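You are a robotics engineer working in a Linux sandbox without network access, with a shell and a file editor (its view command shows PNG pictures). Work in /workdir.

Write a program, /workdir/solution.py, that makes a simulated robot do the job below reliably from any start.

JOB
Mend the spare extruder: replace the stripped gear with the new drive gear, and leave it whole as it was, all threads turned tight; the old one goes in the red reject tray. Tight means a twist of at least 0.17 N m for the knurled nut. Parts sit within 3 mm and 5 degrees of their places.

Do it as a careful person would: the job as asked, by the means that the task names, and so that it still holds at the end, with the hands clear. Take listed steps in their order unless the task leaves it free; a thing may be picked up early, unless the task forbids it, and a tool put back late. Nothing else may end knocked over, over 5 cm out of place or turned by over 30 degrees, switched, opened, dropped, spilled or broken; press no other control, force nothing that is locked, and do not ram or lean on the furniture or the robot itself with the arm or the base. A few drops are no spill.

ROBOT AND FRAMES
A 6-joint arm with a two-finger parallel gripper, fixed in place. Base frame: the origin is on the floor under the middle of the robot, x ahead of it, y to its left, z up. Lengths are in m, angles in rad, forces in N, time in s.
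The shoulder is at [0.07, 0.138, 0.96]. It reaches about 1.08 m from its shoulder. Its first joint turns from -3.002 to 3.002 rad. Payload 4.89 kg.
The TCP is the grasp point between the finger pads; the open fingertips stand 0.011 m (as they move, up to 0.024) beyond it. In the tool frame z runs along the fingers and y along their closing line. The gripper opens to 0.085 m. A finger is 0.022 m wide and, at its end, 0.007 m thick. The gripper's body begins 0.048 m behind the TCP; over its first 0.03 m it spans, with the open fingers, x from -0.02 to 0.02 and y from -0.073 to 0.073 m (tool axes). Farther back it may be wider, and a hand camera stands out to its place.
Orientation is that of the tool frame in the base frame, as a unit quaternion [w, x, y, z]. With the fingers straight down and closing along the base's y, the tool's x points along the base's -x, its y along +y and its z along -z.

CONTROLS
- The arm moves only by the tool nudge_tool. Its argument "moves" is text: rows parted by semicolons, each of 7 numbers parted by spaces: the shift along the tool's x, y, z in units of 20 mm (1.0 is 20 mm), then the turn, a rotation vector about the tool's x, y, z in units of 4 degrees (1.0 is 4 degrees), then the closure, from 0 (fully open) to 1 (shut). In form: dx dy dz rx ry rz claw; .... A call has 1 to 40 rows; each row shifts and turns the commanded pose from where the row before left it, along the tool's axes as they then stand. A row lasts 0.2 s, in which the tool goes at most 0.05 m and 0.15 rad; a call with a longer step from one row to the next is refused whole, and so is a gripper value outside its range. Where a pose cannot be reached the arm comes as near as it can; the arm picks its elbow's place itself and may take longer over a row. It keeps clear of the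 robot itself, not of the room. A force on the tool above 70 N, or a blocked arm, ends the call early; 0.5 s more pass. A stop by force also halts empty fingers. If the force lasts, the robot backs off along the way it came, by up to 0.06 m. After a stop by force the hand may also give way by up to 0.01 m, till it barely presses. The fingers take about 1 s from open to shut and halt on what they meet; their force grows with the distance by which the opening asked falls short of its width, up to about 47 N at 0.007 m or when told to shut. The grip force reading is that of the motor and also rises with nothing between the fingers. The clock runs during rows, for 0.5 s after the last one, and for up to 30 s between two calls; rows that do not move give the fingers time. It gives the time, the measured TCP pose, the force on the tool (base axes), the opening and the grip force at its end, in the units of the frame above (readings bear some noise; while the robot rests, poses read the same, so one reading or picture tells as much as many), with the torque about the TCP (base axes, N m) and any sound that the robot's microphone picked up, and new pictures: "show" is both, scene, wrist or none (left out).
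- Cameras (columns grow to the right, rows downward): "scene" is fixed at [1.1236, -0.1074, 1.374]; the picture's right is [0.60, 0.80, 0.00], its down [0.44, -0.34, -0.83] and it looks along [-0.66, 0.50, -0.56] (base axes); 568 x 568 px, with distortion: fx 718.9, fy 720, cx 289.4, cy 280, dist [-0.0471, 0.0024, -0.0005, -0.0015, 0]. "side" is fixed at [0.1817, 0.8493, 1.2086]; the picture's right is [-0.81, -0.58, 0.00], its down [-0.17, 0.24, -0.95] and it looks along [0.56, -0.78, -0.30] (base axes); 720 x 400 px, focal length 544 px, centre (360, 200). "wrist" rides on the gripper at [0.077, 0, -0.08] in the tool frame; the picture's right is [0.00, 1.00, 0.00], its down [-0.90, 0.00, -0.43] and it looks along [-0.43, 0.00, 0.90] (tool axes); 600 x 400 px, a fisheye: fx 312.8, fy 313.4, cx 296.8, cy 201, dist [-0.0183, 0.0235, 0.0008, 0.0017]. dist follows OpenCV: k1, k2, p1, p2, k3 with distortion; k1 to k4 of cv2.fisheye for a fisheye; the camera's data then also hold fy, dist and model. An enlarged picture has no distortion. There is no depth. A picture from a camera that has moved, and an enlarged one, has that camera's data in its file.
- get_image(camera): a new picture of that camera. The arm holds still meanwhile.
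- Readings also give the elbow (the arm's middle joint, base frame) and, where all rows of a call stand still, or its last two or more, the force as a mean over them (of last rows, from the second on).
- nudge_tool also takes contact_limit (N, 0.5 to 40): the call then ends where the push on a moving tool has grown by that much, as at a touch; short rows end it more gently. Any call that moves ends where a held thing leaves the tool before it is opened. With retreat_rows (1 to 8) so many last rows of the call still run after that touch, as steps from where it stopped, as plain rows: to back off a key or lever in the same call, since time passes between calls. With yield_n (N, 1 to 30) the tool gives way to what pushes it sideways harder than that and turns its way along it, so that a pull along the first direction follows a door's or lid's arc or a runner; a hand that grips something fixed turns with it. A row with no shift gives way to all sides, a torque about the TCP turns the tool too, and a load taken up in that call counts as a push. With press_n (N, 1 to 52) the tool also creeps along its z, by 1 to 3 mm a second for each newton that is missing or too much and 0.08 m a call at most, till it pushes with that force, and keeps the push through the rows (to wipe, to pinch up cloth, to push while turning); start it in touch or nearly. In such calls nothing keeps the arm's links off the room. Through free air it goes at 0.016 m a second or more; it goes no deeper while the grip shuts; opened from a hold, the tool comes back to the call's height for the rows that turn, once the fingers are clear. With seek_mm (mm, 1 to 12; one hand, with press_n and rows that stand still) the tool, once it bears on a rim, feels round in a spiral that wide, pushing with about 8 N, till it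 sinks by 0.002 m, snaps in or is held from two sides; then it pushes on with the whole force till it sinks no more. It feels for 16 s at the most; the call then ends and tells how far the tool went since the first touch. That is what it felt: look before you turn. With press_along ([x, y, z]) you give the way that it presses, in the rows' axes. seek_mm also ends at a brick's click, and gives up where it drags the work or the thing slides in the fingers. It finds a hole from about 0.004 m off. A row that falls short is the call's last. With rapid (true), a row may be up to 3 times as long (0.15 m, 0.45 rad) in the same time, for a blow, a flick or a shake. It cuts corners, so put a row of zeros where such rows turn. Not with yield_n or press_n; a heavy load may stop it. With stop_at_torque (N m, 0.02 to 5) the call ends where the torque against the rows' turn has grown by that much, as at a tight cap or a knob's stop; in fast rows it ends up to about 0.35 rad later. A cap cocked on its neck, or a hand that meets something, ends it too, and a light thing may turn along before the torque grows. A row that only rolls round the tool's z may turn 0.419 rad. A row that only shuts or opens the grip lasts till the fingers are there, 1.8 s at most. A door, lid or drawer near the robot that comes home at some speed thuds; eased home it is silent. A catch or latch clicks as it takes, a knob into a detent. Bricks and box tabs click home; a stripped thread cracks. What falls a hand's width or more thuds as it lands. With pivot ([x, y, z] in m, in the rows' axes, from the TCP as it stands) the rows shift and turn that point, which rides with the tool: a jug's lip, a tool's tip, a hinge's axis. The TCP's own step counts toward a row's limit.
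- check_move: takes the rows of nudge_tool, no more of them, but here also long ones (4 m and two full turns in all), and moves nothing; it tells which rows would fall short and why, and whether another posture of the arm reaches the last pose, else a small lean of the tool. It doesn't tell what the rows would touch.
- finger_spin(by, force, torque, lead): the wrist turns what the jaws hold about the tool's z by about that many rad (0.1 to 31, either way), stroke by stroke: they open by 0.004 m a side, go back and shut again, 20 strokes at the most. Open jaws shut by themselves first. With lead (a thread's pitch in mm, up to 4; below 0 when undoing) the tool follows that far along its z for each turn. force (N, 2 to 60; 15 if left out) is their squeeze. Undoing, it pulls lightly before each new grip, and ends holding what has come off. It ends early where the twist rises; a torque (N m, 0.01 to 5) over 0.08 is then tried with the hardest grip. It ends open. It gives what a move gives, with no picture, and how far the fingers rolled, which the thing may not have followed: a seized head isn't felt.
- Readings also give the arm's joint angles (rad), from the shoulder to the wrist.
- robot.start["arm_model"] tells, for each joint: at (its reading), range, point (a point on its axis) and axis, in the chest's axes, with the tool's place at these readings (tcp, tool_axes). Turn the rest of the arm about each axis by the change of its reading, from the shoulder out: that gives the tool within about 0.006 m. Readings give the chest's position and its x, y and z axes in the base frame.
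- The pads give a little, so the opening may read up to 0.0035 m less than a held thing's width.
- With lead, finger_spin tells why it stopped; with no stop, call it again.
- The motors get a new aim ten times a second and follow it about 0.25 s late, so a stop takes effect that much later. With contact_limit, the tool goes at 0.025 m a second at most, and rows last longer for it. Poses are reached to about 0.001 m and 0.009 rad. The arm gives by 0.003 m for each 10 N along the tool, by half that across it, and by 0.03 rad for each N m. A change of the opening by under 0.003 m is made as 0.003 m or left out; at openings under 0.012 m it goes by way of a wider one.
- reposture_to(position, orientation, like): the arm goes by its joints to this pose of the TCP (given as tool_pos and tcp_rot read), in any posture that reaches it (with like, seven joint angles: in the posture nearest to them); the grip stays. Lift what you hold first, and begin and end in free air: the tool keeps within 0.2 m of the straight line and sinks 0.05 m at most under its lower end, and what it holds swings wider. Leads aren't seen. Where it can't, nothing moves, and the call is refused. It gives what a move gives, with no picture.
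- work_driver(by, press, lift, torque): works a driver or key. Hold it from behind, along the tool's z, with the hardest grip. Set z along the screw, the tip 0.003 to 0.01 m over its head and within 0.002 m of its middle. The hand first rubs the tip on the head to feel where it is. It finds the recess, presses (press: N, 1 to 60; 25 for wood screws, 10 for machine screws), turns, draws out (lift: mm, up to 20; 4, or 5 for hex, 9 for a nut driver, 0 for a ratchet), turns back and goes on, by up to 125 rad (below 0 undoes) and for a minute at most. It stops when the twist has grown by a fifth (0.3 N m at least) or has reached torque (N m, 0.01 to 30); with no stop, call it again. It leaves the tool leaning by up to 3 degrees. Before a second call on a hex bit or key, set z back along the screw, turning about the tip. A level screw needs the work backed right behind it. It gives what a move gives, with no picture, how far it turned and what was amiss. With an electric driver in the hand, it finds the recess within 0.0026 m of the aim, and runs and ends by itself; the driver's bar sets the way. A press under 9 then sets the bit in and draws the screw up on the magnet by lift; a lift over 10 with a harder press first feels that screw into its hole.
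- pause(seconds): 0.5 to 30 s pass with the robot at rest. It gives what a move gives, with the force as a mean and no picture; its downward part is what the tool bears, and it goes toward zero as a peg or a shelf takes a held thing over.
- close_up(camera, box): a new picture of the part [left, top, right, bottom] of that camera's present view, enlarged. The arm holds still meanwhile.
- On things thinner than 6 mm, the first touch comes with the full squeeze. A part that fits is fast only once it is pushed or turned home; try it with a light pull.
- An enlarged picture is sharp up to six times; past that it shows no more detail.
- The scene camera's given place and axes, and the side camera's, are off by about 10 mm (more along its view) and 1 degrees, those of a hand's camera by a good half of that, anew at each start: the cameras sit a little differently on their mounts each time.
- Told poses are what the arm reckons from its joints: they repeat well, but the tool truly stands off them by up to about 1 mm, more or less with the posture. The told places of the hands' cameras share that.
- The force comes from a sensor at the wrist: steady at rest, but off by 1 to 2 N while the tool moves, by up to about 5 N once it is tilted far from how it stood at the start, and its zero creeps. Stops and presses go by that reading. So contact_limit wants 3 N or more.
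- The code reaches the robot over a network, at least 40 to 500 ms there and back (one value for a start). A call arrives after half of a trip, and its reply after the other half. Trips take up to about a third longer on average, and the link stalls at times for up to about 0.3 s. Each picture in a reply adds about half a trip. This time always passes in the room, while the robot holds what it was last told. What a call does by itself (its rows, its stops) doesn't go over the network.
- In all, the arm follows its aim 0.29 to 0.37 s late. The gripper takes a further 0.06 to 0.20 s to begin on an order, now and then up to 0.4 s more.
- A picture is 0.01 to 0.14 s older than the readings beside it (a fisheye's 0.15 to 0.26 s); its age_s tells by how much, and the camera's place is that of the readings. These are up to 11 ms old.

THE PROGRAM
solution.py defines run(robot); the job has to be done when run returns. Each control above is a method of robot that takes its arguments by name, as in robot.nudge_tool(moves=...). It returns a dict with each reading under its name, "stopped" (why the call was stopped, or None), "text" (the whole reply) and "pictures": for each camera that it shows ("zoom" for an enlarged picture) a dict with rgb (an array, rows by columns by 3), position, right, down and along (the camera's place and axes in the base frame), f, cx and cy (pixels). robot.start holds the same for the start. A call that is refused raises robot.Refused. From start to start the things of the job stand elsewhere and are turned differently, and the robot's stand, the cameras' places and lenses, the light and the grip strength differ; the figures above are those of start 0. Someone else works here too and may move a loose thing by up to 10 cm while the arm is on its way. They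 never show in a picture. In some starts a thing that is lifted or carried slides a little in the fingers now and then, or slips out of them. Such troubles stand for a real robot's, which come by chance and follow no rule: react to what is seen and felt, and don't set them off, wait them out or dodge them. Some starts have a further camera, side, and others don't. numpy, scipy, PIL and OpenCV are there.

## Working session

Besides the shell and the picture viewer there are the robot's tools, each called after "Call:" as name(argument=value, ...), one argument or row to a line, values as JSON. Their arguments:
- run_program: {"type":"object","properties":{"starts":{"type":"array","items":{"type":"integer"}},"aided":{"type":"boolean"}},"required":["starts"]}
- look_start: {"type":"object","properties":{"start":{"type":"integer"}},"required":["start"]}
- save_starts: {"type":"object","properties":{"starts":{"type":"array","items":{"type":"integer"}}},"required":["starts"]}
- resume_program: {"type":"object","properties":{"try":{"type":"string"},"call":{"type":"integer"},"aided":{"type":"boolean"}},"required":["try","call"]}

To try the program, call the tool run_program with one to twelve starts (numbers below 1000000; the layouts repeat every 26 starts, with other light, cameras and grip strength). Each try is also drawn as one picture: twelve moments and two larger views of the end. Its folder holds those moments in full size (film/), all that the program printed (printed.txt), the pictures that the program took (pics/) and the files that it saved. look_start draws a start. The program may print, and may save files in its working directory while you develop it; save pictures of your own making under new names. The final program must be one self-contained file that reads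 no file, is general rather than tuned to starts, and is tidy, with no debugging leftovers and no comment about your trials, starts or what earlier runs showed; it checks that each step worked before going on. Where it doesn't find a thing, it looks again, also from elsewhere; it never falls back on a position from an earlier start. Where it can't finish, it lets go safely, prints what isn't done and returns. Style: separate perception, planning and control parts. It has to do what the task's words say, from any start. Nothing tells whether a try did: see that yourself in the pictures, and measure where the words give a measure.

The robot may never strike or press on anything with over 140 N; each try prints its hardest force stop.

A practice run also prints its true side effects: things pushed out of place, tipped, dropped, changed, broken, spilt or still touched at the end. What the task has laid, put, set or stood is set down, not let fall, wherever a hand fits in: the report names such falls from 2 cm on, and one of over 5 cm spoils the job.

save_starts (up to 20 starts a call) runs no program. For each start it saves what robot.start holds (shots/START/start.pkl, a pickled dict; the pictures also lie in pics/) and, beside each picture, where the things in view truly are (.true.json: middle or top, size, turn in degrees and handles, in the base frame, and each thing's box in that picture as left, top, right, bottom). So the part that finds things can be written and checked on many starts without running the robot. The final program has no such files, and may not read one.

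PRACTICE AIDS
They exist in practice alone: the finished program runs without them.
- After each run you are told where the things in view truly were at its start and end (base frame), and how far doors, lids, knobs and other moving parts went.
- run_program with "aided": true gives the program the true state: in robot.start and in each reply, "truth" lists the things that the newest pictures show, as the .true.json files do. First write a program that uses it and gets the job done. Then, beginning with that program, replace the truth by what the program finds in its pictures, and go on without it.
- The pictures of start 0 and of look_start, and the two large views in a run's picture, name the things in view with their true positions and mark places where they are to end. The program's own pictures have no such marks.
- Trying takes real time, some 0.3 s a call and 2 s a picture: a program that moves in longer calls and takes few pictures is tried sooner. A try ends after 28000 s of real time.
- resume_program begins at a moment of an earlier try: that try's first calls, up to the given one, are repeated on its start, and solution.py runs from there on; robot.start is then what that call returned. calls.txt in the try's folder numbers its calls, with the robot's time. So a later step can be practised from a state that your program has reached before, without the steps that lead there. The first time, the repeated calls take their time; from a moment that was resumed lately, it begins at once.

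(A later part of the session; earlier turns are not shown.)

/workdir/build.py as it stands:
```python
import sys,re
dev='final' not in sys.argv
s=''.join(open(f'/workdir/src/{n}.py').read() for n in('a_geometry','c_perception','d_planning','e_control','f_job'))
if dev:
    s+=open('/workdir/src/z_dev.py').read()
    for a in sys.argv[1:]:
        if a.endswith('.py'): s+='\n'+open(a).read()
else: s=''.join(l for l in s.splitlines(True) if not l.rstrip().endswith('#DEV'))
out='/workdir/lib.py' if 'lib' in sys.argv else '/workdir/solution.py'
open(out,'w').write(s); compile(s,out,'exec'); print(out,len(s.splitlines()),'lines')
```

```bash
cd /workdir && cat src/d_planning.py
```

```text
# ======================================================================================
# Planning
# ======================================================================================

DOWN = np.diag([-1.0, 1.0, -1.0])
ARM_AXIS = np.array([0.06, 0.0, 0.96])      # the first joint's axis, at the shoulder's height
ARM_LENGTH, ARM_OFFSET, WRIST_LENGTH, HAND_LENGTH = 0.817, 0.134, 0.1, 0.242
ROLL_RANGE = 167 * DEG
CLEARANCE = 8 * MM
JAW_PLAY = 10 * MM                          # how much wider than the part the fingers open
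TOPPLING_TILT = 67 * DEG                    # a part that is let go with less tilt comes to rest upright


def bearing(point):
    """The first joint's angle when the wrist is over this point."""
    x, y, _ = point - ARM_AXIS
    return np.arctan2(y, x) - np.arcsin(min(ARM_OFFSET / np.hypot(x, y), 1))


def outward(point):
    return unit((point - ARM_AXIS) * [1, 1, 0])


@dataclass(frozen=True, eq=False)
class Aim:
    """A pose of the tool as place, yaw (counted as the wrist winds) and lean off the vertical."""
    p: np.ndarray
    yaw: float
    lean: np.ndarray = field(default_factory=lambda: np.zeros(3))

    @staticmethod
    def of(pose):
        axis = np.cross(-UP, pose.R[:, 2])
        lean = unit(axis) * np.arctan2(norm(axis), -pose.R[2, 2])
        ahead = bearing(pose.p - HAND_LENGTH * pose.R[:, 2])
        return Aim(pose.p, ahead + wrap(Pose(rot(-lean) @ pose.R @ DOWN, pose.p).yaw - ahead), lean)

    def pose(self):
        return Pose(rot(self.lean) @ rot(UP * self.yaw) @ DOWN, self.p)

    def shifted(self, shift):
        return Aim(self.p + shift, self.yaw, self.lean)

    def turned(self, angle, about):
        """Turned about the vertical through a point."""
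        turn = rot(UP * angle)
        return Aim(about + turn @ (self.p - about), self.yaw + angle, turn @ self.lean)

    def blend(self, other, t):
        return Aim(self.p + t * (other.p - self.p), self.yaw + t * (other.yaw - self.yaw),
                   self.lean + t * (other.lean - self.lean))

    def angle_to(self, other):
        return abs(other.yaw - self.yaw) + norm(other.lean - self.lean)

    def wrist(self):
        """The middles of the two wrist housings."""
        outer = self.p - HAND_LENGTH * self.pose.R[:, 2]
        sideways = heading(bearing(outer) + np.pi / 2)
        return outer, outer + WRIST_LENGTH * unit(np.cross(sideways, self.pose.R[:, 2]))

    @property
    def slack(self):
        """How much farther the arm could stretch."""
        return ARM_LENGTH - np.sqrt(max(norm(self.wrist[1] - ARM_AXIS) ** 2 - ARM_OFFSET ** 2, 0))

    @property
    def reachable(self):
        winding = abs(self.yaw - bearing(self.wrist[0])) + 0.35 * norm(self.lean)
        return self.slack > 4 * MM and winding < ROLL_RANGE

    @property
    def reaches_with_play(self):
        return all(replace(self, yaw=self.yaw + turn * DEG).shifted(UP * 0.025).reachable for turn in (4, -4))

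    def drawn_in(self):
        """Moved towards the robot as far as it takes to be within reach."""
        aim = self
        for _ in range(20):
            if aim.slack < 6 * MM:
                aim = aim.shifted(outward(aim.p) * (aim.slack - 8 * MM))
        return aim


@functools.lru_cache(maxsize=None)
def _hand_points(opening):
    half, tip = opening / 2, finger_reach(opening * MM) / MM
    outline = [(11, half, tip), (11, half + 7, tip), (11, half + 7.5, tip - 11), (11, half + 9, tip - 22),
               (13, half + 16, tip - 32), (14, half + 24, tip - 41),
               *np.linspace((14, half + 32, tip - 47), (16, min(64 + half / 5, 70), -62 - 0.3 * opening), 4)]
    fingers = [(x * reach, side * y, z) for reach, y, z in outline for x in (-1, -0.5, 0, 0.5, 1) for side in (1, -1)]
    body = [(*point, z) for z in (-80, -110, -140, -170, -200) for point in circle(48)[::5]]
    camera = grid([50, 78, 104], [-24, 0, 24], [-62, -95, -125])
    box = grid([-70], [-30, 0, 30], [-76, -105, -135])
    return np.vstack([fingers, grid([-20, 0, 20], [-20, 0, 20], [-46]), body, camera, box]) * MM


def hand_points(opening):
    """Points on the outside of the hand, in the tool's frame."""
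    return _hand_points(round(opening / MM))


HOUSING = 0.065 * unit(grid(*[[-1, 0, 1]] * 3))


@dataclass
class Room:
    """All that the hand has to keep clear of."""
    bench: Bench
    parts: list
    snags: list = field(default_factory=list)       # poses of the tool in which it met something
    spoilt: list = field(default_factory=list)      # outlines of places where a part did not come down to the bench

    @property
    def placed(self):
        return [part for part in self.parts if part.pose]

    def others(self, *parts):
        return [(other.shape, other.pose) for other in self.without(*parts).placed]

    def without(self, *parts):
        return replace(self, parts=[other for other in self.parts if other not in parts])

    def depth(self, points):
        """How deep each point lies in the bench or a known part; negative in free air."""
        depth = self.bench.z - points[:, 2]
        for part in self.placed:
            near = norm(points - part.middle) < part.shape.radius + 0.02
            if near.any():
                depth[near] = np.maximum(depth[near], part.shape.depth(part.pose.inv(points[near])))
        return depth

    def risk(self, aim, points, margin=CLEARANCE):
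        """A cost for coming close to things with these points of the tool; infinite where the aim is impossible."""
        if not aim.reachable:
            return np.inf
        points = np.vstack([aim.pose(points), *(centre + HOUSING for centre in aim.wrist)])
        depth = self.depth(points).max()
        if depth > 0:
            return np.inf
        heights = self.bench.read(self.bench.heights, points)
        clutter = np.clip(self.bench.z + heights + margin - points[:, 2], 0, 0.03)[heights > 0]
        snags = sum(norm(snag.p - aim.p) < 0.02 and snag.angle_to(aim) < 25 * DEG for snag in self.snags)
        return 10 * max(depth + margin, 0) + 5 * clutter.max(initial=0) + clutter.sum() + 0.2 * snags

    def floor(self, centre, radius, step):
        """Points on the bench, or on what stands on it, within a radius of a place."""
        points = centre + cube(radius, step, 0)
        points = points[norm(points - centre) <= radius]
        points[:, 2] = ground = self.bench.z + self.bench.read(self.bench.ground, points)
        for height in self.bench.z + np.arange(0.002, 0.1, 0.002):
            inside = self.depth(np.c_[points[:, :2], np.full(len(points), height)]) > 0
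            points[inside, 2] = np.maximum(height + MM, ground[inside])
        return points


def cheapest(options, penalty, what):
    """The option with the least cost plus penalty; the penalties are worked out only as needed."""
    best, least = None, np.inf
    for cost, option in sorted(options, key=lambda entry: entry[0]):
        if cost >= least:
            break
        cost += penalty(option)
        if cost < least:
            best, least = option, cost
    if best is None:
        raise Trouble(f"no way to {what}")
    return best


def plan_path(start, goal, points, room):
    """Waypoints of a short, low way that keeps the given points of the tool clear of things."""
    def legs(path):
        return zip([start, *path], path)

    def risk(path):
        total = 0
        for a, b in legs(path):
            count = int(max(norm(b.p - a.p) / 0.01, a.angle_to(b) / 0.15))
            total += sum(min(room.risk(a.blend(b, (i + 0.5) / count), points), 50) for i in range(count))
        return total

    paths = []
    rises = (0, 0.015, 0.035, 0.06, 0.1, 0.15, 0.22)
    for first, last in itertools.product(rises, rises):
        a, b = start.shifted(UP * first).drawn_in(), goal.shifted(UP * last).drawn_in()
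        ends = ([a] if first else []), ([b] if last else []) + [goal]
        middle = a.blend(b, 0.5)
        paths += [ends[0] + via + ends[1] for via in ([], [middle.shifted(-0.12 * outward(middle.p))])]
    return cheapest([(sum(norm(b.p - a.p) for a, b in legs(path)), path) for path in paths], risk, "travel")


def survey_aims(centre):
    """High poses from which the wide lens sees the bench around a point from several sides."""
    out = outward(centre)
    left, base = np.cross(UP, out), centre - 0.09 * out + UP * 0.29
    stations = ((-0.14, 85), (0.12, 85), (0.14, 0), (-0.12, 0), (-0.08, -85), (0.14, -85))
    return [Aim(base + left * side, bearing(centre) + turn * DEG).drawn_in() for side, turn in stations]


def plan_view(target, distance, yaw, points, room, unlike=None):
    """A pose that points the hand at a target, near the given yaw, and seeing it from another side than `unlike`."""
    def eye(aim):
        return unit(aim.pose([0.077, 0, -0.08]) - target)

    options = []
    for lean, turn, back in itertools.product((0, 12, 25, 40), np.arange(-180, 181, 20) * DEG, (0, 0.05, 0.1)):
        aim = Aim(target, yaw + turn, np.cross(-UP, outward(target)) * lean * DEG)
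        aim = aim.shifted(-aim.pose.R[:, 2] * (distance + back))
        if unlike is None or eye(aim) @ eye(unlike) < np.cos(24 * DEG):
            options.append((0.05 * abs(turn) + 0.2 * lean * DEG + 2 * back, aim))
    return cheapest(options, lambda aim: room.risk(aim, points), "look at the place")


def release_play(tilt):
    """How much the fingers open to let go. A part that is left overturned must not topple off the lower finger."""
    return JAW_PLAY if abs(tilt) < TOPPLING_TILT else 3.5 * MM


def best_attitude(kind, hold, width):
    """How to tilt a held part to set it down as nearly upright as the hand allows.

    Gives the tilt that is left, the part's rotation, and how far it has to topple from the fingers."""
    axis = unit(hold.R[1] * [1, 1, 0]) if kind.round else EX
    tilts = np.array(sorted(range(-175, 181, 5), key=abs)) * DEG
    downs = np.outer(np.cos(tilts), -UP) + np.outer(np.sin(tilts), np.cross(axis, UP))
    foot = (kind.shape.skin @ downs.T).max(0)
    overturned = np.abs(tilts) >= TOPPLING_TILT
    reaches = [(hold.inv(hand_points(width + release_play(tilt))) @ downs.T).max(0) for tilt in (np.pi, 0)]
    fall = np.where(overturned, *reaches) - foot
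    allowed = np.select([(tilts == 0) | kind.round, overturned], [-0.4 * MM, 0.9 * MM], 9 * MM)
    possible = (fall < allowed) & (downs @ hold.R[2] > np.cos(68 * DEG))
    wrong = np.minimum(np.abs(tilts), np.pi - np.abs(tilts)) if kind.scrap else np.abs(tilts)
    best = np.argmin(np.where(possible, wrong + 0.1 * (tilts < 0), np.inf))
    return (wrong[best] if possible[best] else np.inf), rot(axis * tilts[best]), max(fall[best], 0) * ~overturned[best]


@dataclass(frozen=True, eq=False)
class Grasp:
    hold: Pose      # the part in the tool's frame
    width: float
    cost: float

    @property
    def opening(self):
        return self.width + JAW_PLAY


@functools.lru_cache(maxsize=None)
def grasps(kind):
    """All ways to take a part. Square and deep ones, and ones that set it upright, cost least."""
    found = []
    for jaw, side, swing in itertools.product(kind.jaws, (1, -1), np.arange(-180, 180, 10) * DEG):
        width, y = jaw.width * MM, side * unit(np.array(jaw.axis, float))
        z = rot(y * swing) @ (np.cross(y, EX) if y[2] else -UP)
        axes = np.array([np.cross(y, z), y, z])
        for across, deeper in itertools.product((0, 4, -4, 7, -7), (0, 3, 6, -2)):
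            on_pad = np.array([across * MM, 0, finger_reach(width) - (jaw.depth + deeper) * MM])
            hold = Pose(axes, on_pad - axes @ jaw.point * MM)
            if jaw.depth + deeper < 2 or kind.shape.depth(hold.inv(hand_points(width + MM))).max() > -0.2 * MM:
                continue
            cost = (best_attitude(kind, hold, width)[0] + 0.15 * np.arccos(abs(z[2])) + 0.01 * abs(across)
                    + 0.01 * abs(deeper) + 0.03 * (deeper < 0) + jaw.cost)
            turns = np.arange(0, 180, 15) * DEG if kind.round else [0]
            found += [Grasp(hold @ level(yaw=turn), width, cost) for turn in turns if np.isfinite(cost)]
    return found


def squared(part):
    """The part's pose; a round one's is spun so that its x axis is level."""
    if not part.kind.round:
        return part.pose
    z = part.pose.R[:, 2]
    x = unit(np.cross(UP, z)) if abs(z[2]) < 0.99 else unit(EX - z * z[0])
    return Pose(np.c_[x, np.cross(z, x), z], part.pose.p)


HOVER = 0.03


def backed_off(aim, distance=HOVER):
    return aim.shifted(-aim.pose.R[:, 2] * distance)


def plan_grasp(part, room, yaw, goal=None):
    """The best grasp for a part as it lies, with the tool's aim; if possible one that also serves at the goal."""
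    pose, options = squared(part), []
    for grasp in grasps(part.kind):
        R = pose.R @ grasp.hold.R.T
        if R[2, 2] < -np.cos(62 * DEG):
            turn = abs(wrap(np.arctan2(-R[0, 1], R[1, 1]) - yaw))
            options.append((grasp.cost + 0.1 * np.arccos(min(-R[2, 2], 1)) + 0.02 * turn, grasp))

    def risk(grasp):
        aim = Aim.of(pose @ grasp.hold.inv)
        total = room.risk(aim, np.vstack([hand_points(grasp.opening), hand_points(grasp.width + MM)]), 2 * MM)
        for distance in (HOVER, HOVER / 2):
            if np.isfinite(total):
                total += room.risk(backed_off(aim, distance), hand_points(grasp.opening), 2 * MM)
        if goal and not Aim.of(goal @ grasp.hold.inv).reaches_with_play:
            total += 0.3
        return total if aim.shifted(UP * 0.02).reachable else np.inf

    grasp = cheapest(options, risk, f"take the {part.name}")
    return grasp, Aim.of(pose @ grasp.hold.inv)


def plan_placing(part, hold, goals, rise, opening, room, yaw):
    """Of the (cost, pose) goals for a held part the best, with the tool's aim. A round part may be spun."""
    options = []
    for cost, goal in goals:
        aim = Aim.of(goal @ hold.inv)
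        turns = yaw - aim.yaw + np.arange(-180, 180, 15) * DEG if part.kind.round else [0]
        for turn in turns:
            options.append((cost + 0.03 * abs(aim.yaw + turn - yaw), (aim, turn, goal(part.shape.middle))))

    def spun(option):
        aim, turn, centre = option
        return Aim.of(aim.turned(turn, centre).pose)

    def risk(option):
        aim = spun(option)
        return sum(room.risk(aim.shifted(UP * height), hand_points(opening), 2 * MM) for height in (MM, rise))

    return spun(cheapest(options, risk, f"put the {part.name} down"))


def resting(part, attitude, point):
    """The pose in which a part with this attitude stands on a point."""
    skin = part.shape.skin @ attitude.T
    return Pose(attitude, point - (attitude @ part.shape.middle) * [1, 1, 0] - UP * skin[:, 2].min())


def free_space(room):
    """For each cell of the bench, the distance to the nearest thing or edge."""
    bare = room.bench.bare.copy()
    for part in room.placed:
        bare &= ~room.bench.under(part.pose(part.shape.skin), 0)
    return ndimage.distance_transform_edt(bare) * Bench.CELL


def plan_drag(part, room, yaw):
    """Where to put the shut fingers on a hemmed-in part, and the shift that draws it into the open."""
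    skin, space, rest = part.pose(part.shape.skin), free_space(room.without(part)), room.without(part)
    shifts = [heading(turn) * length for turn in part.pose.yaw + np.arange(0, 360, 15) * DEG
              for length in (0.02, 0.04, 0.06, 0.08, 0.11)]
    options = []
    for shift in shifts:
        rubbing = max(rest.depth(skin + t * shift + UP * MM).max() for t in np.linspace(0.2, 1, 9))
        cramped = np.maximum(0.04 - room.bench.read(space, skin + shift), 0)
        cost = norm(shift) + 40 * max(rubbing, 0) + 4 * cramped.max() + 8 * cramped.mean()
        for along, turn, lean in itertools.product((0,) if part.kind.round else (0, 0.025, -0.025),
                                                   np.arange(0, 360, 30) * DEG, (0, 20 * DEG)):
            spot = part.pose(part.shape.middle + EX * along)
            spot[2] = skin[norm((skin - spot)[:, :2]) < 0.025, 2].max() + 4 * MM
            aim = Aim(spot, part.pose.yaw + turn, np.cross(-UP, -unit(shift)) * lean)
            aim = Aim.of(backed_off(aim, finger_reach(0)).pose)
            options.append((cost + abs(along) + 0.2 * lean + 0.01 * abs(aim.yaw - yaw), (aim, shift)))

    def risk(option):
        aim, shift = option
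        stations = (backed_off(aim), aim, aim.shifted(shift / 2), aim.shifted(shift))
        return sum(rest.risk(station.shifted(-UP * 4 * MM), hand_points(0), 2 * MM) for station in stations)

    return cheapest(options, risk, f"get at the {part.name}")


def parking_goals(part, attitude, near, room, spared=()):
    """(Cost, pose) for bare places near a point, away from things, from the bench's edge and from spared outlines."""
    bench, space = room.bench, free_space(room)
    inland = ndimage.distance_transform_edt(bench.extent) * Bench.CELL
    shunned = sum((bench.under(outline, 0.03) for outline in (*spared, *room.spoilt)), np.zeros(space.shape))
    spots = bench.cells[::2, ::2][space[::2, ::2] > 0.024]
    spots = np.c_[spots, np.full(len(spots), bench.z)][norm(spots - near[:2]) < 0.45]
    slack = np.array([Aim(spot + UP * 0.075, 0).slack for spot in spots])
    spots, slack = spots[slack > 0.008], slack[slack > 0.008]
    goals = []
    for yaw in [0] if part.kind.round else np.arange(0, 360, 15) * DEG:
        pose = resting(part, rot(UP * yaw) @ attitude, np.zeros(3))
        footprints = spots[:, None] + pose(part.shape.skin)
        room_left, margin = bench.read(space, footprints).min(1), bench.read(inland, footprints).min(1)
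        costs = (norm((spots - near)[:, :2]) + 140 * np.maximum(0.055 - room_left, 0) ** 2
                 + 2 * np.maximum(0.11 - margin, 0) + 3 * np.maximum(0.04 - slack, 0)
                 + 0.3 * bench.read(shunned, footprints).max(1))
        fits = (room_left > 0.008) & (margin > 0.02)
        goals += [(cost, pose.shifted(spot)) for cost, spot in zip(costs[fits], spots[fits])]
    return sorted(goals, key=lambda entry: entry[0])[:150 if part.kind.round else 1000]


def parking_outline(part, near, room):
    """The ground that a part will want when it is laid aside."""
    grasp = min(grasps(part.kind), key=lambda grasp: grasp.cost)
    goals = parking_goals(part, np.eye(3), near, room)
    aim = plan_placing(part, grasp.hold, goals, HOVER, grasp.opening, room, bearing(near))
    return (aim.pose @ grasp.hold)(part.shape.skin)


def nut_aim(frame, stud, tips, yaw):
    """Straight over a stud, with the fingertips this far above the cover."""
    return Aim(frame(stud.p) + UP * (tips + finger_reach(NUT.jaws[0].width * MM)), yaw)


def across_yaw(frame, stud, low, high):
    """The yaw between two offsets from the arm's bearing at which the jaws close most nearly across the cover."""
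    ahead = bearing(frame(stud.p))
    yaws = ahead + np.arange(low, high + 1e-6, DEG)
    return yaws[np.argmin(np.abs(wrap(yaws - frame.yaw, np.pi)) + 1e-3 * np.abs(yaws - ahead))]


def plan_slide(frame, studs, riders, room):
    """The shortest slide over bare bench that brings both nuts well within reach."""
    def slack(shift):
        return min(nut_aim(frame.pose.shifted(shift), stud, 0.027, 0).slack for stud in studs)

    if slack(np.zeros(3)) > 8 * MM:
        return None
    inward = np.arctan2(*-outward(frame.pose.p)[1::-1])
    shifts = [heading(inward + turn) * length for turn in np.arange(-70, 71, 10) * DEG
              for length in np.arange(0.01, 0.15, 0.005)]
    options = [(norm(shift), shift) for shift in shifts if slack(shift) > 14 * MM]
    return cheapest(options, lambda shift: slide_risk(frame, shift, riders, room), "bring the extruder within reach")


def slide_risk(frame, shift, riders, room):
    """A cost for the share of the ground swept by the extruder that is not known to be bare."""
    bench, skin = room.bench, frame.pose(frame.shape.skin)
    swept = bench.under(np.vstack([skin, skin + shift]), 0.005) & ~bench.under(skin, 0.015)
    return 0.002 * np.sum(swept & (free_space(room.without(frame, *riders)) == 0))


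def plan_handle(frame, shift, room, yaw):
    """Where to hold the closed extruder by its cover for a slide."""
    height = (COVER_SEAT - 4) * MM + finger_reach(28 * MM)
    options = []
    for x, side, lean in itertools.product((0, 0.015, -0.015, 0.03, -0.03), (0, np.pi), (0, 10 * DEG)):
        aim = Aim.of(Aim(frame([x, 0, height]), frame.yaw + side, np.cross(-UP, outward(frame.p)) * lean).pose)
        options.append((3 * abs(x) + 2 * lean + 0.02 * abs(aim.yaw - yaw), aim))

    def risk(aim):
        stations = (aim, backed_off(aim), backed_off(aim).shifted(shift))
        return sum(room.risk(station, hand_points(0.042), 2 * MM) for station in stations)

    return cheapest(options, risk, "take hold of the extruder")


def half_turn(aim, axis, room):
    """How far to swing a gripped nut back, and then clockwise, to turn it on by half a turn or as near as may be."""
    points, angles = hand_points(NUT.jaws[0].width * MM), np.arange(0, 181, 5) * DEG

    def free(way):
        risks = [room.risk(aim.turned(way * angle, axis).shifted(UP * MM), points) for angle in angles[1:]]
        return angles[np.cumprod(np.isfinite(risks)).sum()]

    back = min(free(1), np.pi - free(-1))
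    return back, back + free(-1)


def stroke_tips(height):
    """How far above the cover the fingertips go for a nut at this height: on its knurl, yet passing the cover's blocks."""
    return np.clip(height + 6.5 * MM, 8.5 * MM, 11.5 * MM)
```

```bash
cd /workdir && python3 build.py && cat lg.sh && cat x_drop.py x_dcover.py
```

```text
/workdir/solution.py 2225 lines
#!/bin/bash
# lg.sh run from to [all]
awk -F'[][ ]' -v a=$2 -v b=$3 '$2>=a && $2<=b' runs/$1/log.txt | { if [ -z "$4" ]; then grep -v '     run '; else cat; fi; } | sed -E 's/stopped in row ([0-9]+): the force on the tool changed.*/STOP force r\1/; s/stopped in row ([0-9]+): the torque.*/STOP torque r\1/; s/contact_limit/cl/; s/stop_at_torque/st/; s/knurled //; s/  +/ /g' | cut -c1-200
TRIES = 4
_INJ = {'part': None, 'frac': 0.0}
_follow = Hand.follow
def _follow_drop(self, path, step):
    if self.load is not None and self.load is _INJ['part'] and norm(path[-1].p - self.aim.p) > 0.06:
        _INJ['part'] = None
        for w in path: self.to(w, step).wait(1)
        k = max(1, int(len(self.rows) * _INJ['frac'])); rows = self.rows[:k + 1]
        claw = 1 - (self.opening + 0.012) / FULL_OPENING
        self.rows = [(a, b, r[:6] + [claw if i >= len(rows) - 2 else r[6]]) for i, (a, b, r) in enumerate(rows)]
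        self.aim = rows[-1][1]; self.claw = claw
        try: self.wait(3).run()
        except Dropped: pass
        self.jaws(0).run(); self.aim = self.measured
        raise Dropped('injected at %.2f' % _INJ['frac'])
    return _follow(self, path, step)
Hand.follow = _follow_drop
_steps = Job.steps
def _arm(self, part, frac):
    _INJ.update(part=part, frac=frac)
def steps(self):
    S = _steps(self)[:6]; rng = np.random.default_rng(int(self.robot.start['pictures']['wrist']['rgb'].sum()))
    for f in rng.permutation(np.linspace(0.1, 0.55, 5)) + rng.uniform(0, 0.08):
        S += [('arm', _arm, self, self.cover, f), ('take off the cover', self.take_off, self.cover), ('fit the cover', self.mount, self.cover)]
    return S
Job.steps = steps
```

Call:
run_program(
  starts=[120,121,122,123,124,125],
  aided=true,
)

```text
start 120: the program ran to its end; ended at 892 s after 369 calls; force stops 0; side effects: none; picture: runs/039_start120/film.png
truly, at the start (base frame, m): spare extruder middle [0.836, 0.284, 0.868], turned -41.0 degrees; motor pinion middle [0.811, 0.31, 0.889], turned -23.0 degrees; new drive gear middle [0.735, 0.454, 0.83], turned -53.0 degrees; gear cover middle [0.839, 0.287, 0.91], turned -41.0 degrees; knurled nut middle [0.793, 0.326, 0.916], turned -41.0 degrees; knurled nut middle [0.884, 0.247, 0.916], turned -41.0 degrees; stripped gear middle [0.839, 0.287, 0.89], turned -41.0 degrees; red reject tray top [0.569, 0.463, 0.824], turned -45.0 degrees; red reject tray middle [0.569, 0.463, 0.832], turned -45.0 degrees
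truly, at the end (base frame, m): spare extruder middle [0.834, 0.282, 0.868], turned -41.0 degrees; motor pinion middle [0.81, 0.308, 0.889], turned -23.0 degrees; new drive gear middle [0.837, 0.285, 0.89], turned -54.0 degrees; gear cover middle [0.836, 0.285, 0.91], turned -41.0 degrees; knurled nut middle [0.791, 0.324, 0.916], turned 67.0 degrees; knurled nut middle [0.882, 0.245, 0.916], turned 119.0 degrees; stripped gear middle [0.568, 0.462, 0.834], turned -41.0 degrees; red reject tray top [0.569, 0.463, 0.824], turned -45.0 degrees; lamp head middle [1.099, 0.236, 0.977], turned to -0.0 degrees (shut 0.0, open 60.0); lamp neck middle [1.187, 0.155, 0.986], turned to -0.1 degrees (shut 0.0, open 50.0); lamp plug middle [1.013, 0.483, 0.867], turned -45.0 degrees; printer plug middle [0.932, 0.564, 0.867], turned -45.0 degrees; desk lamp middle [1.196, 0.169, 0.882], turned -45.0 degrees
truly, parts that move: lamp head turns from 0 (shut) to 60 (open) degrees: -0 at the start, -0 to -0 on the way, -0 at the end; lamp neck turns from 0 (shut) to 50 (open) degrees: -0.1 at the start, -0.1 to -0.1 on the way, -0.1 at the end; spray bottle trigger turns from 0 (shut) to 20 (open) degrees: -0 at the start, -0 to -0 on the way, -0 at the end
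[369] The extruder is mended.

start 121: the program ran to its end; ended at 1000 s after 447 calls; force stops 0; side effects: none; picture: runs/039_start121/film.png
truly, at the start (base frame, m): spare extruder middle [0.835, 0.132, 0.868], turned -38.0 degrees; motor pinion middle [0.809, 0.157, 0.889], turned -20.0 degrees; new drive gear middle [0.884, 0.256, 0.83], turned 149.0 degrees; gear cover middle [0.837, 0.134, 0.91], turned -38.0 degrees; knurled nut middle [0.79, 0.171, 0.916], turned -38.0 degrees; knurled nut middle [0.885, 0.098, 0.916], turned -38.0 degrees; stripped gear middle [0.837, 0.134, 0.89], turned -38.0 degrees; red reject tray top [0.675, 0.286, 0.824], turned -45.0 degrees
truly, at the end (base frame, m): spare extruder middle [0.835, 0.131, 0.868], turned -38.0 degrees; motor pinion middle [0.809, 0.156, 0.889], turned -12.0 degrees; new drive gear middle [0.837, 0.134, 0.89], turned 152.0 degrees; gear cover middle [0.837, 0.135, 0.91], turned -38.0 degrees; knurled nut middle [0.79, 0.171, 0.916], turned 170.0 degrees; knurled nut middle [0.884, 0.097, 0.916], turned 179.0 degrees; stripped gear middle [0.674, 0.286, 0.834], turned -42.0 degrees; red reject tray top [0.675, 0.286, 0.824], turned -45.0 degrees; lamp head middle [1.205, 0.06, 0.977], turned to -0.0 degrees (shut 0.0, open 60.0); red reject tray middle [0.675, 0.286, 0.832], turned -45.0 degrees; printer plug middle [1.038, 0.387, 0.867], turned -45.0 degrees; parts board middle [0.774, 0.385, 0.829], turned -45.0 degrees; dryer plug middle [0.957, 0.469, 0.867], turned -45.0 degrees; lamp neck middle [1.293, -0.022, 0.986], turned to -0.1 degrees (shut 0.0, open 50.0)
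truly, parts that move: spray bottle trigger turns from 0 (shut) to 20 (open) degrees: -0 at the start, -0 to -0 on the way, -0 at the end; lamp head turns from 0 (shut) to 60 (open) degrees: -0 at the start, -0 to -0 on the way, -0 at the end; lamp neck turns from 0 (shut) to 50 (open) degrees: -0.1 at the start, -0.1 to -0.1 on the way, -0.1 at the end; lamp switch turns from -12 (shut) to 12 (open) degrees: -12 at the start, -12 to -12 on the way, -12 at the end
[159] While trying to take off the gear cover: stopped in row 17: the held thing left the tool; the commanded pose is now the measured one
[327] While trying to fit and tighten the second knurled nut: stopped in row 4: the held thing left the tool; the commanded pose is now the measured one
[368] While trying to fit and tighten the second knurled nut: the second knurled nut did not take the thread
[447] The extruder is mended.

start 122: the program ran to its end; ended at 971 s after 355 calls; force stops 0; side effects: none; picture: runs/039_start122/film.png
truly, at the start (base frame, m): spare extruder middle [0.751, 0.241, 0.868], turned -15.0 degrees; motor pinion middle [0.717, 0.253, 0.889], turned 3.0 degrees; new drive gear middle [0.881, 0.331, 0.83], turned -103.0 degrees; gear cover middle [0.751, 0.244, 0.91], turned -15.0 degrees; knurled nut middle [0.693, 0.26, 0.916], turned -15.0 degrees; knurled nut middle [0.809, 0.229, 0.916], turned -15.0 degrees; stripped gear middle [0.751, 0.244, 0.89], turned -15.0 degrees; red reject tray top [0.604, 0.357, 0.824], turned -45.0 degrees
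truly, at the end (base frame, m): spare extruder middle [0.751, 0.241, 0.868], turned -15.0 degrees; motor pinion middle [0.717, 0.254, 0.889], turned 12.0 degrees; new drive gear middle [0.751, 0.244, 0.89], turned -103.0 degrees; gear cover middle [0.751, 0.244, 0.91], turned -15.0 degrees; knurled nut middle [0.693, 0.26, 0.916], turned 21.0 degrees; knurled nut middle [0.809, 0.229, 0.916], turned -157.0 degrees; stripped gear middle [0.604, 0.358, 0.834], turned -15.0 degrees; red reject tray top [0.604, 0.357, 0.824], turned -45.0 degrees; printer plug middle [0.967, 0.459, 0.867], turned -45.0 degrees; lamp plug middle [1.048, 0.377, 0.867], turned -45.0 degrees; lamp head middle [1.134, 0.131, 0.977], turned to -0.0 degrees (shut 0.0, open 60.0); red reject tray middle [0.604, 0.357, 0.832], turned -45.0 degrees; parts board middle [0.703, 0.456, 0.829], turned -45.0 degrees; dryer plug middle [0.886, 0.54, 0.867], turned -45.0 degrees; spray bottle trigger middle [0.702, 0.631, 1.0], turned to -0.0 degrees (shut 0.0, open 20.0); alcohol spray bottle middle [0.728, 0.615, 0.932], turned -31.0 degrees
truly, parts that move: lamp head turns from 0 (shut) to 60 (open) degrees: -0 at the start, -0 to -0 on the way, -0 at the end; spray bottle trigger turns from 0 (shut) to 20 (open) degrees: -0 at the start, -0 to -0 on the way, -0 at the end
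[143] While trying to take off the gear cover: stopped in row 7: the held thing left the tool; the commanded pose is now the measured one
[355] The extruder is mended.

start 123: the program ran to its end; ended at 913 s after 392 calls; force stops 0; side effects: none; picture: runs/039_start123/film.png
truly, at the start (base frame, m): spare extruder middle [0.925, 0.164, 0.868], turned -62.0 degrees; motor pinion middle [0.911, 0.197, 0.889], turned -44.0 degrees; new drive gear middle [0.704, 0.489, 0.835], turned 35.0 degrees; gear cover middle [0.928, 0.165, 0.91], turned -62.0 degrees; knurled nut middle [0.899, 0.218, 0.916], turned -62.0 degrees; knurled nut middle [0.956, 0.113, 0.916], turned -62.0 degrees; stripped gear middle [0.928, 0.165, 0.89], turned -62.0 degrees; red reject tray top [0.728, 0.309, 0.824], turned -37.0 degrees; red reject tray middle [0.728, 0.309, 0.832], turned -37.0 degrees
truly, at the end (base frame, m): spare extruder middle [0.924, 0.164, 0.868], turned -63.0 degrees; motor pinion middle [0.911, 0.197, 0.889], turned -46.0 degrees; new drive gear middle [0.928, 0.166, 0.89], turned 34.0 degrees; gear cover middle [0.927, 0.166, 0.91], turned -64.0 degrees; knurled nut middle [0.901, 0.219, 0.916], turned -60.0 degrees; knurled nut middle [0.954, 0.112, 0.916], turned -175.0 degrees; stripped gear middle [0.728, 0.308, 0.834], turned -61.0 degrees; red reject tray top [0.728, 0.309, 0.824], turned -38.0 degrees; red reject tray middle [0.728, 0.309, 0.832], turned -38.0 degrees; lamp head middle [1.205, 0.13, 0.977], turned to -0.0 degrees (shut 0.0, open 60.0); lamp plug middle [1.119, 0.377, 0.867], turned -45.0 degrees; printer plug middle [1.038, 0.458, 0.867], turned -45.0 degrees
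truly, parts that move: lamp head turns from 0 (shut) to 60 (open) degrees: -0 at the start, -0 to -0 on the way, -0 at the end; lamp neck turns from 0 (shut) to 50 (open) degrees: -0.1 at the start, -0.1 to -0.1 on the way, -0.1 at the end; spray bottle trigger turns from 0 (shut) to 20 (open) degrees: -0 at the start, -0 to -0 on the way, -0 at the end
[392] The extruder is mended.

start 124: the program ran to its end; ended at 852 s after 348 calls; force stops 0; side effects: none; picture: runs/039_start124/film.png
truly, at the start (base frame, m): spare extruder middle [0.783, 0.22, 0.868], turned -31.0 degrees; motor pinion middle [0.753, 0.242, 0.889], turned -13.0 degrees; new drive gear middle [0.82, 0.391, 0.835], turned 117.0 degrees; gear cover middle [0.784, 0.223, 0.91], turned -31.0 degrees; knurled nut middle [0.733, 0.254, 0.916], turned -31.0 degrees; knurled nut middle [0.836, 0.193, 0.916], turned -31.0 degrees; stripped gear middle [0.784, 0.223, 0.89], turned -31.0 degrees; red reject tray top [0.604, 0.357, 0.824], turned -45.0 degrees
truly, at the end (base frame, m): spare extruder middle [0.782, 0.22, 0.868], turned -31.0 degrees; motor pinion middle [0.753, 0.242, 0.889], turned -6.0 degrees; new drive gear middle [0.784, 0.223, 0.89], turned 117.0 degrees; gear cover middle [0.784, 0.223, 0.91], turned -31.0 degrees; knurled nut middle [0.733, 0.254, 0.916], turned -145.0 degrees; knurled nut middle [0.836, 0.192, 0.916], turned 4.0 degrees; stripped gear middle [0.605, 0.358, 0.834], turned -26.0 degrees; red reject tray top [0.604, 0.357, 0.824], turned -45.0 degrees; lamp head middle [1.134, 0.131, 0.977], turned to -0.0 degrees (shut 0.0, open 60.0); lamp plug middle [1.048, 0.377, 0.867], turned -45.0 degrees; printer plug middle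 [0.967, 0.459, 0.867], turned -45.0 degrees; parts board middle [0.741, 0.431, 0.829], turned -48.0 degrees; red reject tray middle [0.604, 0.357, 0.832], turned -45.0 degrees; dryer plug middle [0.886, 0.54, 0.867], turned -45.0 degrees; lamp neck middle [1.223, 0.049, 0.986], turned to -0.1 degrees (shut 0.0, open 50.0)
truly, parts that move: lamp head turns from 0 (shut) to 60 (open) degrees: -0 at the start, -0 to -0 on the way, -0 at the end; spray bottle trigger turns from 0 (shut) to 20 (open) degrees: -0 at the start, -0 to -0 on the way, -0 at the end; lamp neck turns from 0 (shut) to 50 (open) degrees: -0.1 at the start, -0.1 to -0.1 on the way, -0.1 at the end
[348] The extruder is mended.

start 125: the program ran to its end; ended at 947 s after 355 calls; force stops 0; side effects: none; picture: runs/039_start125/film.png
truly, at the start (base frame, m): spare extruder middle [0.735, 0.275, 0.868], turned -51.0 degrees; motor pinion middle [0.715, 0.305, 0.889], turned -33.0 degrees; new drive gear middle [0.721, 0.536, 0.839], turned -144.0 degrees; gear cover middle [0.737, 0.277, 0.91], turned -51.0 degrees; knurled nut middle [0.7, 0.324, 0.916], turned -51.0 degrees; knurled nut middle [0.775, 0.23, 0.916], turned -51.0 degrees; stripped gear middle [0.737, 0.277, 0.89], turned -51.0 degrees; red reject tray top [0.569, 0.392, 0.824], turned -45.0 degrees
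truly, at the end (base frame, m): spare extruder middle [0.734, 0.274, 0.868], turned -52.0 degrees; motor pinion middle [0.715, 0.305, 0.889], turned -40.0 degrees; new drive gear middle [0.738, 0.276, 0.89], turned -144.0 degrees; gear cover middle [0.738, 0.276, 0.91], turned -52.0 degrees; knurled nut middle [0.7, 0.323, 0.916], turned 172.0 degrees; knurled nut middle [0.774, 0.229, 0.916], turned 176.0 degrees; stripped gear middle [0.569, 0.393, 0.834], turned -52.0 degrees; red reject tray top [0.569, 0.392, 0.824], turned -45.0 degrees; lamp head middle [1.099, 0.166, 0.977], turned to -0.0 degrees (shut 0.0, open 60.0); lamp plug middle [1.013, 0.412, 0.867], turned -45.0 degrees; printer plug middle [0.932, 0.494, 0.867], turned -45.0 degrees; red reject tray middle [0.569, 0.392, 0.832], turned -45.0 degrees; parts board middle [0.723, 0.493, 0.829], turned -44.0 degrees; dryer plug middle [0.851, 0.575, 0.867], turned -45.0 degrees
truly, parts that move: lamp head turns from 0 (shut) to 60 (open) degrees: -0 at the start, -0 to -0 on the way, -0 at the end; spray bottle trigger turns from 0 (shut) to 20 (open) degrees: -0 at the start, -0 to -0 on the way, -0 at the end
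[355] The extruder is mended.
```

```bash
cd /workdir && ./lg.sh 039_start121 140 447; for s in 120 121 122 123 124 125; do echo == $s; grep -hE "pull|first swing|met the" runs/039_start$s/log.txt | cut -c1-70 | awk '{$1="";$2="";printf "%s;", $0} END{print ""}' | sed -E 's/\[[^]]*\]//g'; done
```

```text
[140 341.2] pull: rose 2.9 [0.4, -0.3, 0.0] 
[145 349.7] in hand: firm [-0.51 -0.24 -0. ] 0.75 slid [ 0.22 -0.37 -1.09] tip -0.0 0.75 
[145 349.7] hold second nut 0.75 true-seen [ 1.1 -1.1 0.8] tilt 0 yaw -36.0
[147 354.7] laid second nut height -0.3 
[150 357.9] confirm second nut [ 0.1 -0. 0. ] 0.82 true-seen [ 1. -0.1 0.4] tilt 0 yaw -36.0
[150 357.9] == take off the gear cover 
[154 364.1] confirm gear cover [0. 0.2 0. ] 0.76 true-seen [ 0.5 -0.5 0.1] tilt 0 yaw -38.0
[154 364.1] grasp gear cover w 0.028 cost 0.00 lean 0 yaw 142 
[158 370.4] in hand: firm [0.28 0.11 0. ] 0.74 slid [ 0.51 0.09 -0.25] tip -0.0 0.74 
[158 370.4] hold gear cover 0.74 true-seen [0.4 0.2 0.9] tilt 0 yaw -38.0
[159 375.1] PRINT While trying to take off the gear cover: stopped in row 17: the held thing left the tool; the commanded pose is now the measured one 
[168 390.6] roll 0 tilt 0 0.57 230 
[168 390.6] find extruder [0.837 0.134 0.868] [0.8361 0.1342 0.8196] tilt 0.0 0.57 true-seen [-1.1 -2.2 0.3] tilt 0 yaw -38.0
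[182 410.2] roll 0 tilt 0 0.73 268 
[182 410.2] roll 180 tilt 180 0.80 233 
[182 410.2] find gear cover [0.849 0.331 0.828] [0.8473 0.3287 0.8196] tilt 0.3 0.73 true-seen [0.6 0.3 0. ] tilt 0 yaw -129.0
[182 410.2] == put the stripped gear in the reject tray 
[187 420.5] confirm stripped gear [0.8 0.4 0. ] 0.64 true-seen [ 0.1 -0.7 0.1] tilt 0 yaw -38.0
[187 420.5] grasp stripped gear w 0.018000000000000002 cost 0.00 lean 0 yaw 15 
[191 427.6] in hand: firm [-0.18 -0.07 -0. ] 0.50 slid [-0. -0.08 -0.22] tip 0.3 0.50 
[191 427.6] hold stripped gear 0.50 true-seen [-0. 0.2 0.6] tilt 0 yaw -38.0
[195 435.3] confirm reject tray [-1. -0.4 0. ] 0.67 true-seen [1.2 0.4 0.6] tilt 0 yaw -45.0
[196 435.3] in hand: firm [ 0. 0.08 -0. ] 0.54 slid [ 0.08 0.08 -0.09] tip 0.2 0.54 
[196 435.3] hold stripped gear 0.54 true-seen [0.1 0.1 1. ] tilt 0 yaw -38.0
[198 441.4] in tray, height 3.5 
[201 444.9] confirm stripped gear [-1.8 -0.8 0. ] 0.48 true-seen [ 2.3 0.5 -3.4] tilt 0 yaw -42.0
[207 453.0] roll 0 tilt 0 0.68 187 
[207 453.0] roll 180 tilt 179 0.63 136 
[207 453.0] find stripped gear [0.673 0.286 0.837] [0.6731 0.2862 0.8242] tilt 0.4 0.68 true-seen [ 0.8 -0.2 -0.5] tilt 0 yaw -42.0
[207 453.0] == fit the new drive gear 
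[212 462.2] confirm new drive gear [0.3 0.1 0. ] 0.62 true-seen [ 1. -0.4 0.3] tilt 0 yaw 152.0
[212 462.2] grasp new drive gear w 0.055 cost 0.06 lean 10 yaw 0 
[216 468.5] in hand: firm [ 0.4 0.11 -0. ] 0.55 slid [0.02 0.15 0.47] tip -0.2 0.57 
[216 468.5] hold new drive gear 0.55 true-seen [0.6 0.2 0.1] tilt 0 yaw 152.0
[219 474.3] confirm extruder [0.9 0.4 0. ] 0.60 true-seen [-2. -2.6 0.3] tilt 0 yaw -38.0
[220 474.3] in hand: firm [-0.63 -0.18 0. ] 0.60 slid [-0.86 -0.16 0.3 ] tip -0.1 0.61 
[220 474.3] hold new drive gear 0.60 true-seen [ 0.2 -0.1 -0.4] tilt 1 yaw 152.0
[223 482.8] gap 0.7 
[231 494.3] roll 0 tilt 1 0.61 148 
[231 494.3] roll 180 tilt 179 0.56 108 
[231 494.3] find new drive gear [0.837 0.135 0.891] [0.8366 0.1349 0.8802] tilt 0.5 0.61 true-seen [ 1.3 0.1 -0.5] tilt 0 yaw 152.0
[232 494.3] confirm extruder [-0.6 -0.2 0. ] 0.66 true-seen [-1.4 -2.4 0.3] tilt 0 yaw -38.0
[232 494.3] offset [-0.1 0.5 0.6] 0.5 
[232 494.3] == fit the gear cover 
[236 501.9] confirm gear cover [-0.1 0.2 0. ] 0.77 true-seen [0.7 0.1 0. ] tilt 0 yaw -129.0
[236 501.9] grasp gear cover w 0.028 cost 0.00 lean 0 yaw -129 
[240 508.0] in hand: firm [-0.73 -0.1 -0. ] 0.72 slid [-0.44 -0.12 -0.66] tip 0.0 0.73 
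[240 508.0] hold gear cover 0.73 true-seen [ 0.7 -0.4 0.1] tilt 0 yaw -129.0
[243 514.3] confirm extruder [-0.2 0.2 0. ] 0.72 true-seen [-1.2 -2.6 0.3] tilt 0 yaw -38.0
[244 514.3] in hand: firm [ 0.5 -0.09 0. ] 0.57 slid [0.45 0.04 1.6 ] tip -0.0 0.71 
[244 514.3] hold gear cover 0.71 true-seen [ 0.5 -0.3 0.7] tilt 0 yaw -38.0
[247 521.4] gap 0.4 
[256 534.4] roll 0 tilt 1 0.73 248 
[256 534.4] roll 180 tilt 179 0.79 203 
[256 534.4] find gear cover [0.836 0.135 0.91 ] [0.8364 0.135 0.9017] tilt 0.8 0.73 true-seen [ 0.6 0.1 -0. ] tilt 0 yaw -38.0
[257 534.4] confirm extruder [0.7 0.1 0. ] 0.65 true-seen [-1.9 -2.7 0.3] tilt 0 yaw -38.0
[257 534.4] offset [-0.5 -0.1 0.1] 0.8 
[257 534.4] == fit and tighten the first nut 
[261 543.8] confirm first nut [ 0.1 -0.4 0. ] 0.80 true-seen [0.5 0.2 0.4] tilt 0 yaw -36.0
[261 543.8] grasp first nut w 0.024 cost 0.00 lean 0 yaw -90 
[265 550.0] in hand: firm [-0.2 0.44 -0. ] 0.66 slid [ 0.22 0.46 -0.57] tip -0.1 0.66 
[265 550.0] hold first nut 0.66 true-seen [0.4 0.3 0.1] tilt 1 yaw -36.0
[269 561.5] confirm extruder [ 0.3 -0.1 0. ] 0.70 true-seen [-2.2 -2.6 0.3] tilt 0 yaw -38.0
[270 561.5] in hand: firm [ 0.36 -0.58 -0. ] 0.80 slid [ 0.66 -0.61 -0.47] tip -0.3 0.79 
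[270 561.5] hold first nut 0.80 true-seen [ 0.7 -0.5 0.6] tilt 1 yaw -163.0
[273 568.3] nut met the stud at 6.0 
[273 568.3] first swing 0 180 
[275 577.2] pull: rose 0.0 [0.0, 2.4, -6.0] 
[299 685.6] met the cover after 12 
[309 701.0] twists [0.14 0.17 0.28 0.38] zero 0.000 44.0 
[317 711.7] roll 0 tilt 0 0.80 142 
[317 711.7] roll 180 tilt 176 0.51 87 
[317 711.7] find first nut [0.789 0.171 0.916] [0.789 0.1714 0.9093] tilt 0.1 0.80 true-seen [ 0.9 -0.4 -0.3] tilt 0 yaw 170.0
[318 711.7] confirm extruder [-0.2 0.5 0. ] 0.68 true-seen [-2. -3.1 0.3] tilt 0 yaw -38.0
[318 711.7] offset [-0.2 0. 0.7] 0.1 
[318 711.7] == fit and tighten the second nut 
[322 719.4] confirm second nut [ 0.4 -0.5 0. ] 0.76 true-seen [0.6 0.3 0.4] tilt 0 yaw -36.0
[322 719.4] grasp second nut w 0.024 cost 0.00 lean 0 yaw -90 
[326 725.6] in hand: firm [ 0.02 -0.09 -0. ] 0.66 slid [ 0.2 -0.1 -0.28] tip -0.1 0.66 
[326 725.6] hold second nut 0.66 true-seen [ 0.5 -0.1 0.4] tilt 0 yaw -36.0
[327 727.3] PRINT While trying to fit and tighten the second nut: stopped in row 4: the held thing left the tool; the commanded pose is now the measured one 
[335 740.7] roll 0 tilt 0 0.67 178 
[335 740.7] find extruder [0.837 0.135 0.868] [0.8361 0.1344 0.8196] tilt 0.0 0.67 true-seen [-1.1 -2.4 0.3] tilt 0 yaw -38.0
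[350 765.6] roll 0 tilt 3 0.68 115 
[350 765.6] roll 180 tilt 178 0.49 77 
[350 765.6] find second nut [0.899 0.009 0.829] [0.8981 0.0085 0.8205] tilt 3.0 0.68 true-seen [ 0.1 -0.4 -0.5] tilt 0 yaw -35.0
[354 771.0] confirm second nut [0. 0.4 0. ] 0.74 true-seen [ 0.1 -0.8 -0.5] tilt 0 yaw -35.0
[354 771.0] grasp second nut w 0.024 cost 0.00 lean 3 yaw -15 
[358 777.0] in hand: firm [-0.15 -0.02 0. ] 0.59 slid [-0.61 0.02 0.61] tip -0.3 0.60 
[358 777.0] hold second nut 0.59 true-seen [ 1. -0.5 0. ] tilt 0 yaw -35.0
[362 785.7] confirm extruder [0. 0.1 0. ] 0.70 true-seen [-1.1 -2.5 0.3] tilt 0 yaw -38.0
[363 785.7] in hand: firm [ 1.09 -0.3 0. ] 0.72 slid [ 0.57 -0.23 1.37] tip 2.3 0.79 
[363 785.7] hold second nut 0.72 true-seen [ 0.1 0. -2.2] tilt 3 yaw 121.0
[366 792.3] nut met the stud at 9.2 
[366 792.3] first swing 0 180 
[368 800.1] pull: rose 2.1 [0.9, -0.6, 0.3] 
[368 800.1] PRINT While trying to fit and tighten the second nut: the second knurled nut did not take the thread 
[370 802.0] in hand: firm [0.71 0.36 0. ] 0.46 slid [-0.35 0.69 2.56] tip 3.1 0.67 
[370 802.0] hold second nut 0.67 true-seen [-0.2 -0.5 0.2] tilt 6 yaw -59.0
[374 809.0] in hand: firm [-0.35 -0.1 0. ] 0.71 slid [ 0.11 -0.09 -0.59] tip 2.5 0.73 
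[374 809.0] hold second nut 0.71 true-seen [-0.5 -0.2 0.7] tilt 3 yaw -59.0
[376 814.1] laid second nut height 0.2 
[379 817.5] confirm second nut [-0.6 0.1 0. ] 0.81 true-seen [ 0.3 -0.2 0.4] tilt 0 yaw -59.0
[386 829.7] roll 0 tilt 0 0.67 157 
[386 829.7] find extruder [0.836 0.135 0.868] [0.8359 0.1344 0.8196] tilt 0.0 0.67 true-seen [-0.9 -2.4 0.3] tilt 0 yaw -38.0
[390 837.2] confirm second nut [-0.5 -0.2 0. ] 0.79 true-seen [0.7 0. 0.4] tilt 0 yaw -59.0
[390 837.2] grasp second nut w 0.024 cost 0.00 lean 0 yaw -120 
[394 843.1] in hand: firm [0.03 0.25 0. ] 0.69 slid [ 0.42 0.2 -0.58] tip -0.2 0.69 
[394 843.1] hold second nut 0.69 true-seen [0.4 0.7 0.9] tilt 0 yaw -59.0
[398 855.0] confirm extruder [0.1 0. 0. ] 0.71 true-seen [-1. -2.4 0.3] tilt 0 yaw -38.0
[399 855.0] in hand: firm [-0.2 -0.6 0. ] 0.80 slid [ 0.25 -0.63 -0.71] tip -0.3 0.79 
[399 855.0] hold second nut 0.80 true-seen [ 0.5 -0.3 0.4] tilt 0 yaw -153.0
[401 860.5] nut met the stud at 6.1 
[401 860.5] first swing 0 180 
[403 868.2] pull: rose 0.0 [-0.5, -1.4, -8.5] 
[427 969.4] met the cover after 12 
[436 983.5] twists [0.23 0.16 0.33] zero -0.002 43.9 
[443 992.9] roll 0 tilt 3 0.76 132 
[443 992.9] roll 180 tilt 176 0.50 81 
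[443 992.9] find second nut [0.884 0.097 0.916] [0.8838 0.0972 0.9092] tilt 3.1 0.76 true-seen [ 0.3 -0.4 -0.2] tilt 0 yaw 179.0
[444 992.9] confirm extruder [-0.1 -0.3 0. ] 0.67 true-seen [-0.9 -3.1 0.3] tilt 0 yaw -38.0
[444 992.9] offset [ 0.5 -0. 0.6] 3.1 
[444 992.9] == slide the extruder back to its place 
[447 999.9] PRINT The extruder is mended. 
== 120
  pull: rose 0.0 ;  pull: rose 2.1 ;  pull: rose 0.0 ;  pull: rose 2.9 ;  nut met the stud at 6.2;  first swing 0 180;  pull: rose 0.1 ;  met the cover after 11;  nut met the stud at 5.9;  first swing 0 180;  pull: rose -0.2 ;  met the cover after 12;
== 121
  pull: rose 0.1 ;  pull: rose 1.8 ;  pull: rose 0.0 ;  pull: rose 2.9 ;  nut met the stud at 6.0;  first swing 0 180;  pull: rose 0.0 ;  met the cover after 12;  nut met the stud at 9.2;  first swing 0 180;  pull: rose 2.1 ;  nut met the stud at 6.1;  first swing 0 180;  pull: rose 0.0 ;  met the cover after 12;
== 122
  pull: rose 0.1 ;  pull: rose 0.0 ;  pull: rose 3.0 ;  pull: rose 0.0 ;  pull: rose 2.4 ;  nut met the stud at 5.7;  first swing 0 180;  pull: rose 0.0 ;  met the cover after 12;  nut met the stud at 6.0;  first swing 0 180;  pull: rose 0.1 ;  met the cover after 12;
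== 123
  pull: rose 0.0 ;  pull: rose 2.9 ;  pull: rose 0.0 ;  pull: rose 2.0 ;  nut met the stud at 6.0;  first swing 0 180;  pull: rose 0.0 ;  met the cover after 11;  nut met the stud at 5.8;  first swing 0 180;  pull: rose 0.0 ;  met the cover after 12;
== 124
  pull: rose 0.0 ;  pull: rose 0.0 ;  pull: rose 3.0 ;  pull: rose 0.0 ;  pull: rose 0.1 ;  pull: rose 3.2 ;  nut met the stud at 6.2;  first swing 0 180;  pull: rose 0.0 ;  met the cover after 11;  nut met the stud at 6.1;  first swing 0 180;  pull: rose 0.0 ;  met the cover after 12;
== 125
  pull: rose 0.0 ;  pull: rose 0.0 ;  pull: rose 2.3 ;  pull: rose 0.0 ;  pull: rose 2.7 ;  nut met the stud at 5.9;  first swing 0 180;  pull: rose 0.0 ;  met the cover after 12;  nut met the stud at 6.2;  first swing 0 180;  pull: rose 0.1 ;  met the cover after 9;  met the cover after 11;
```

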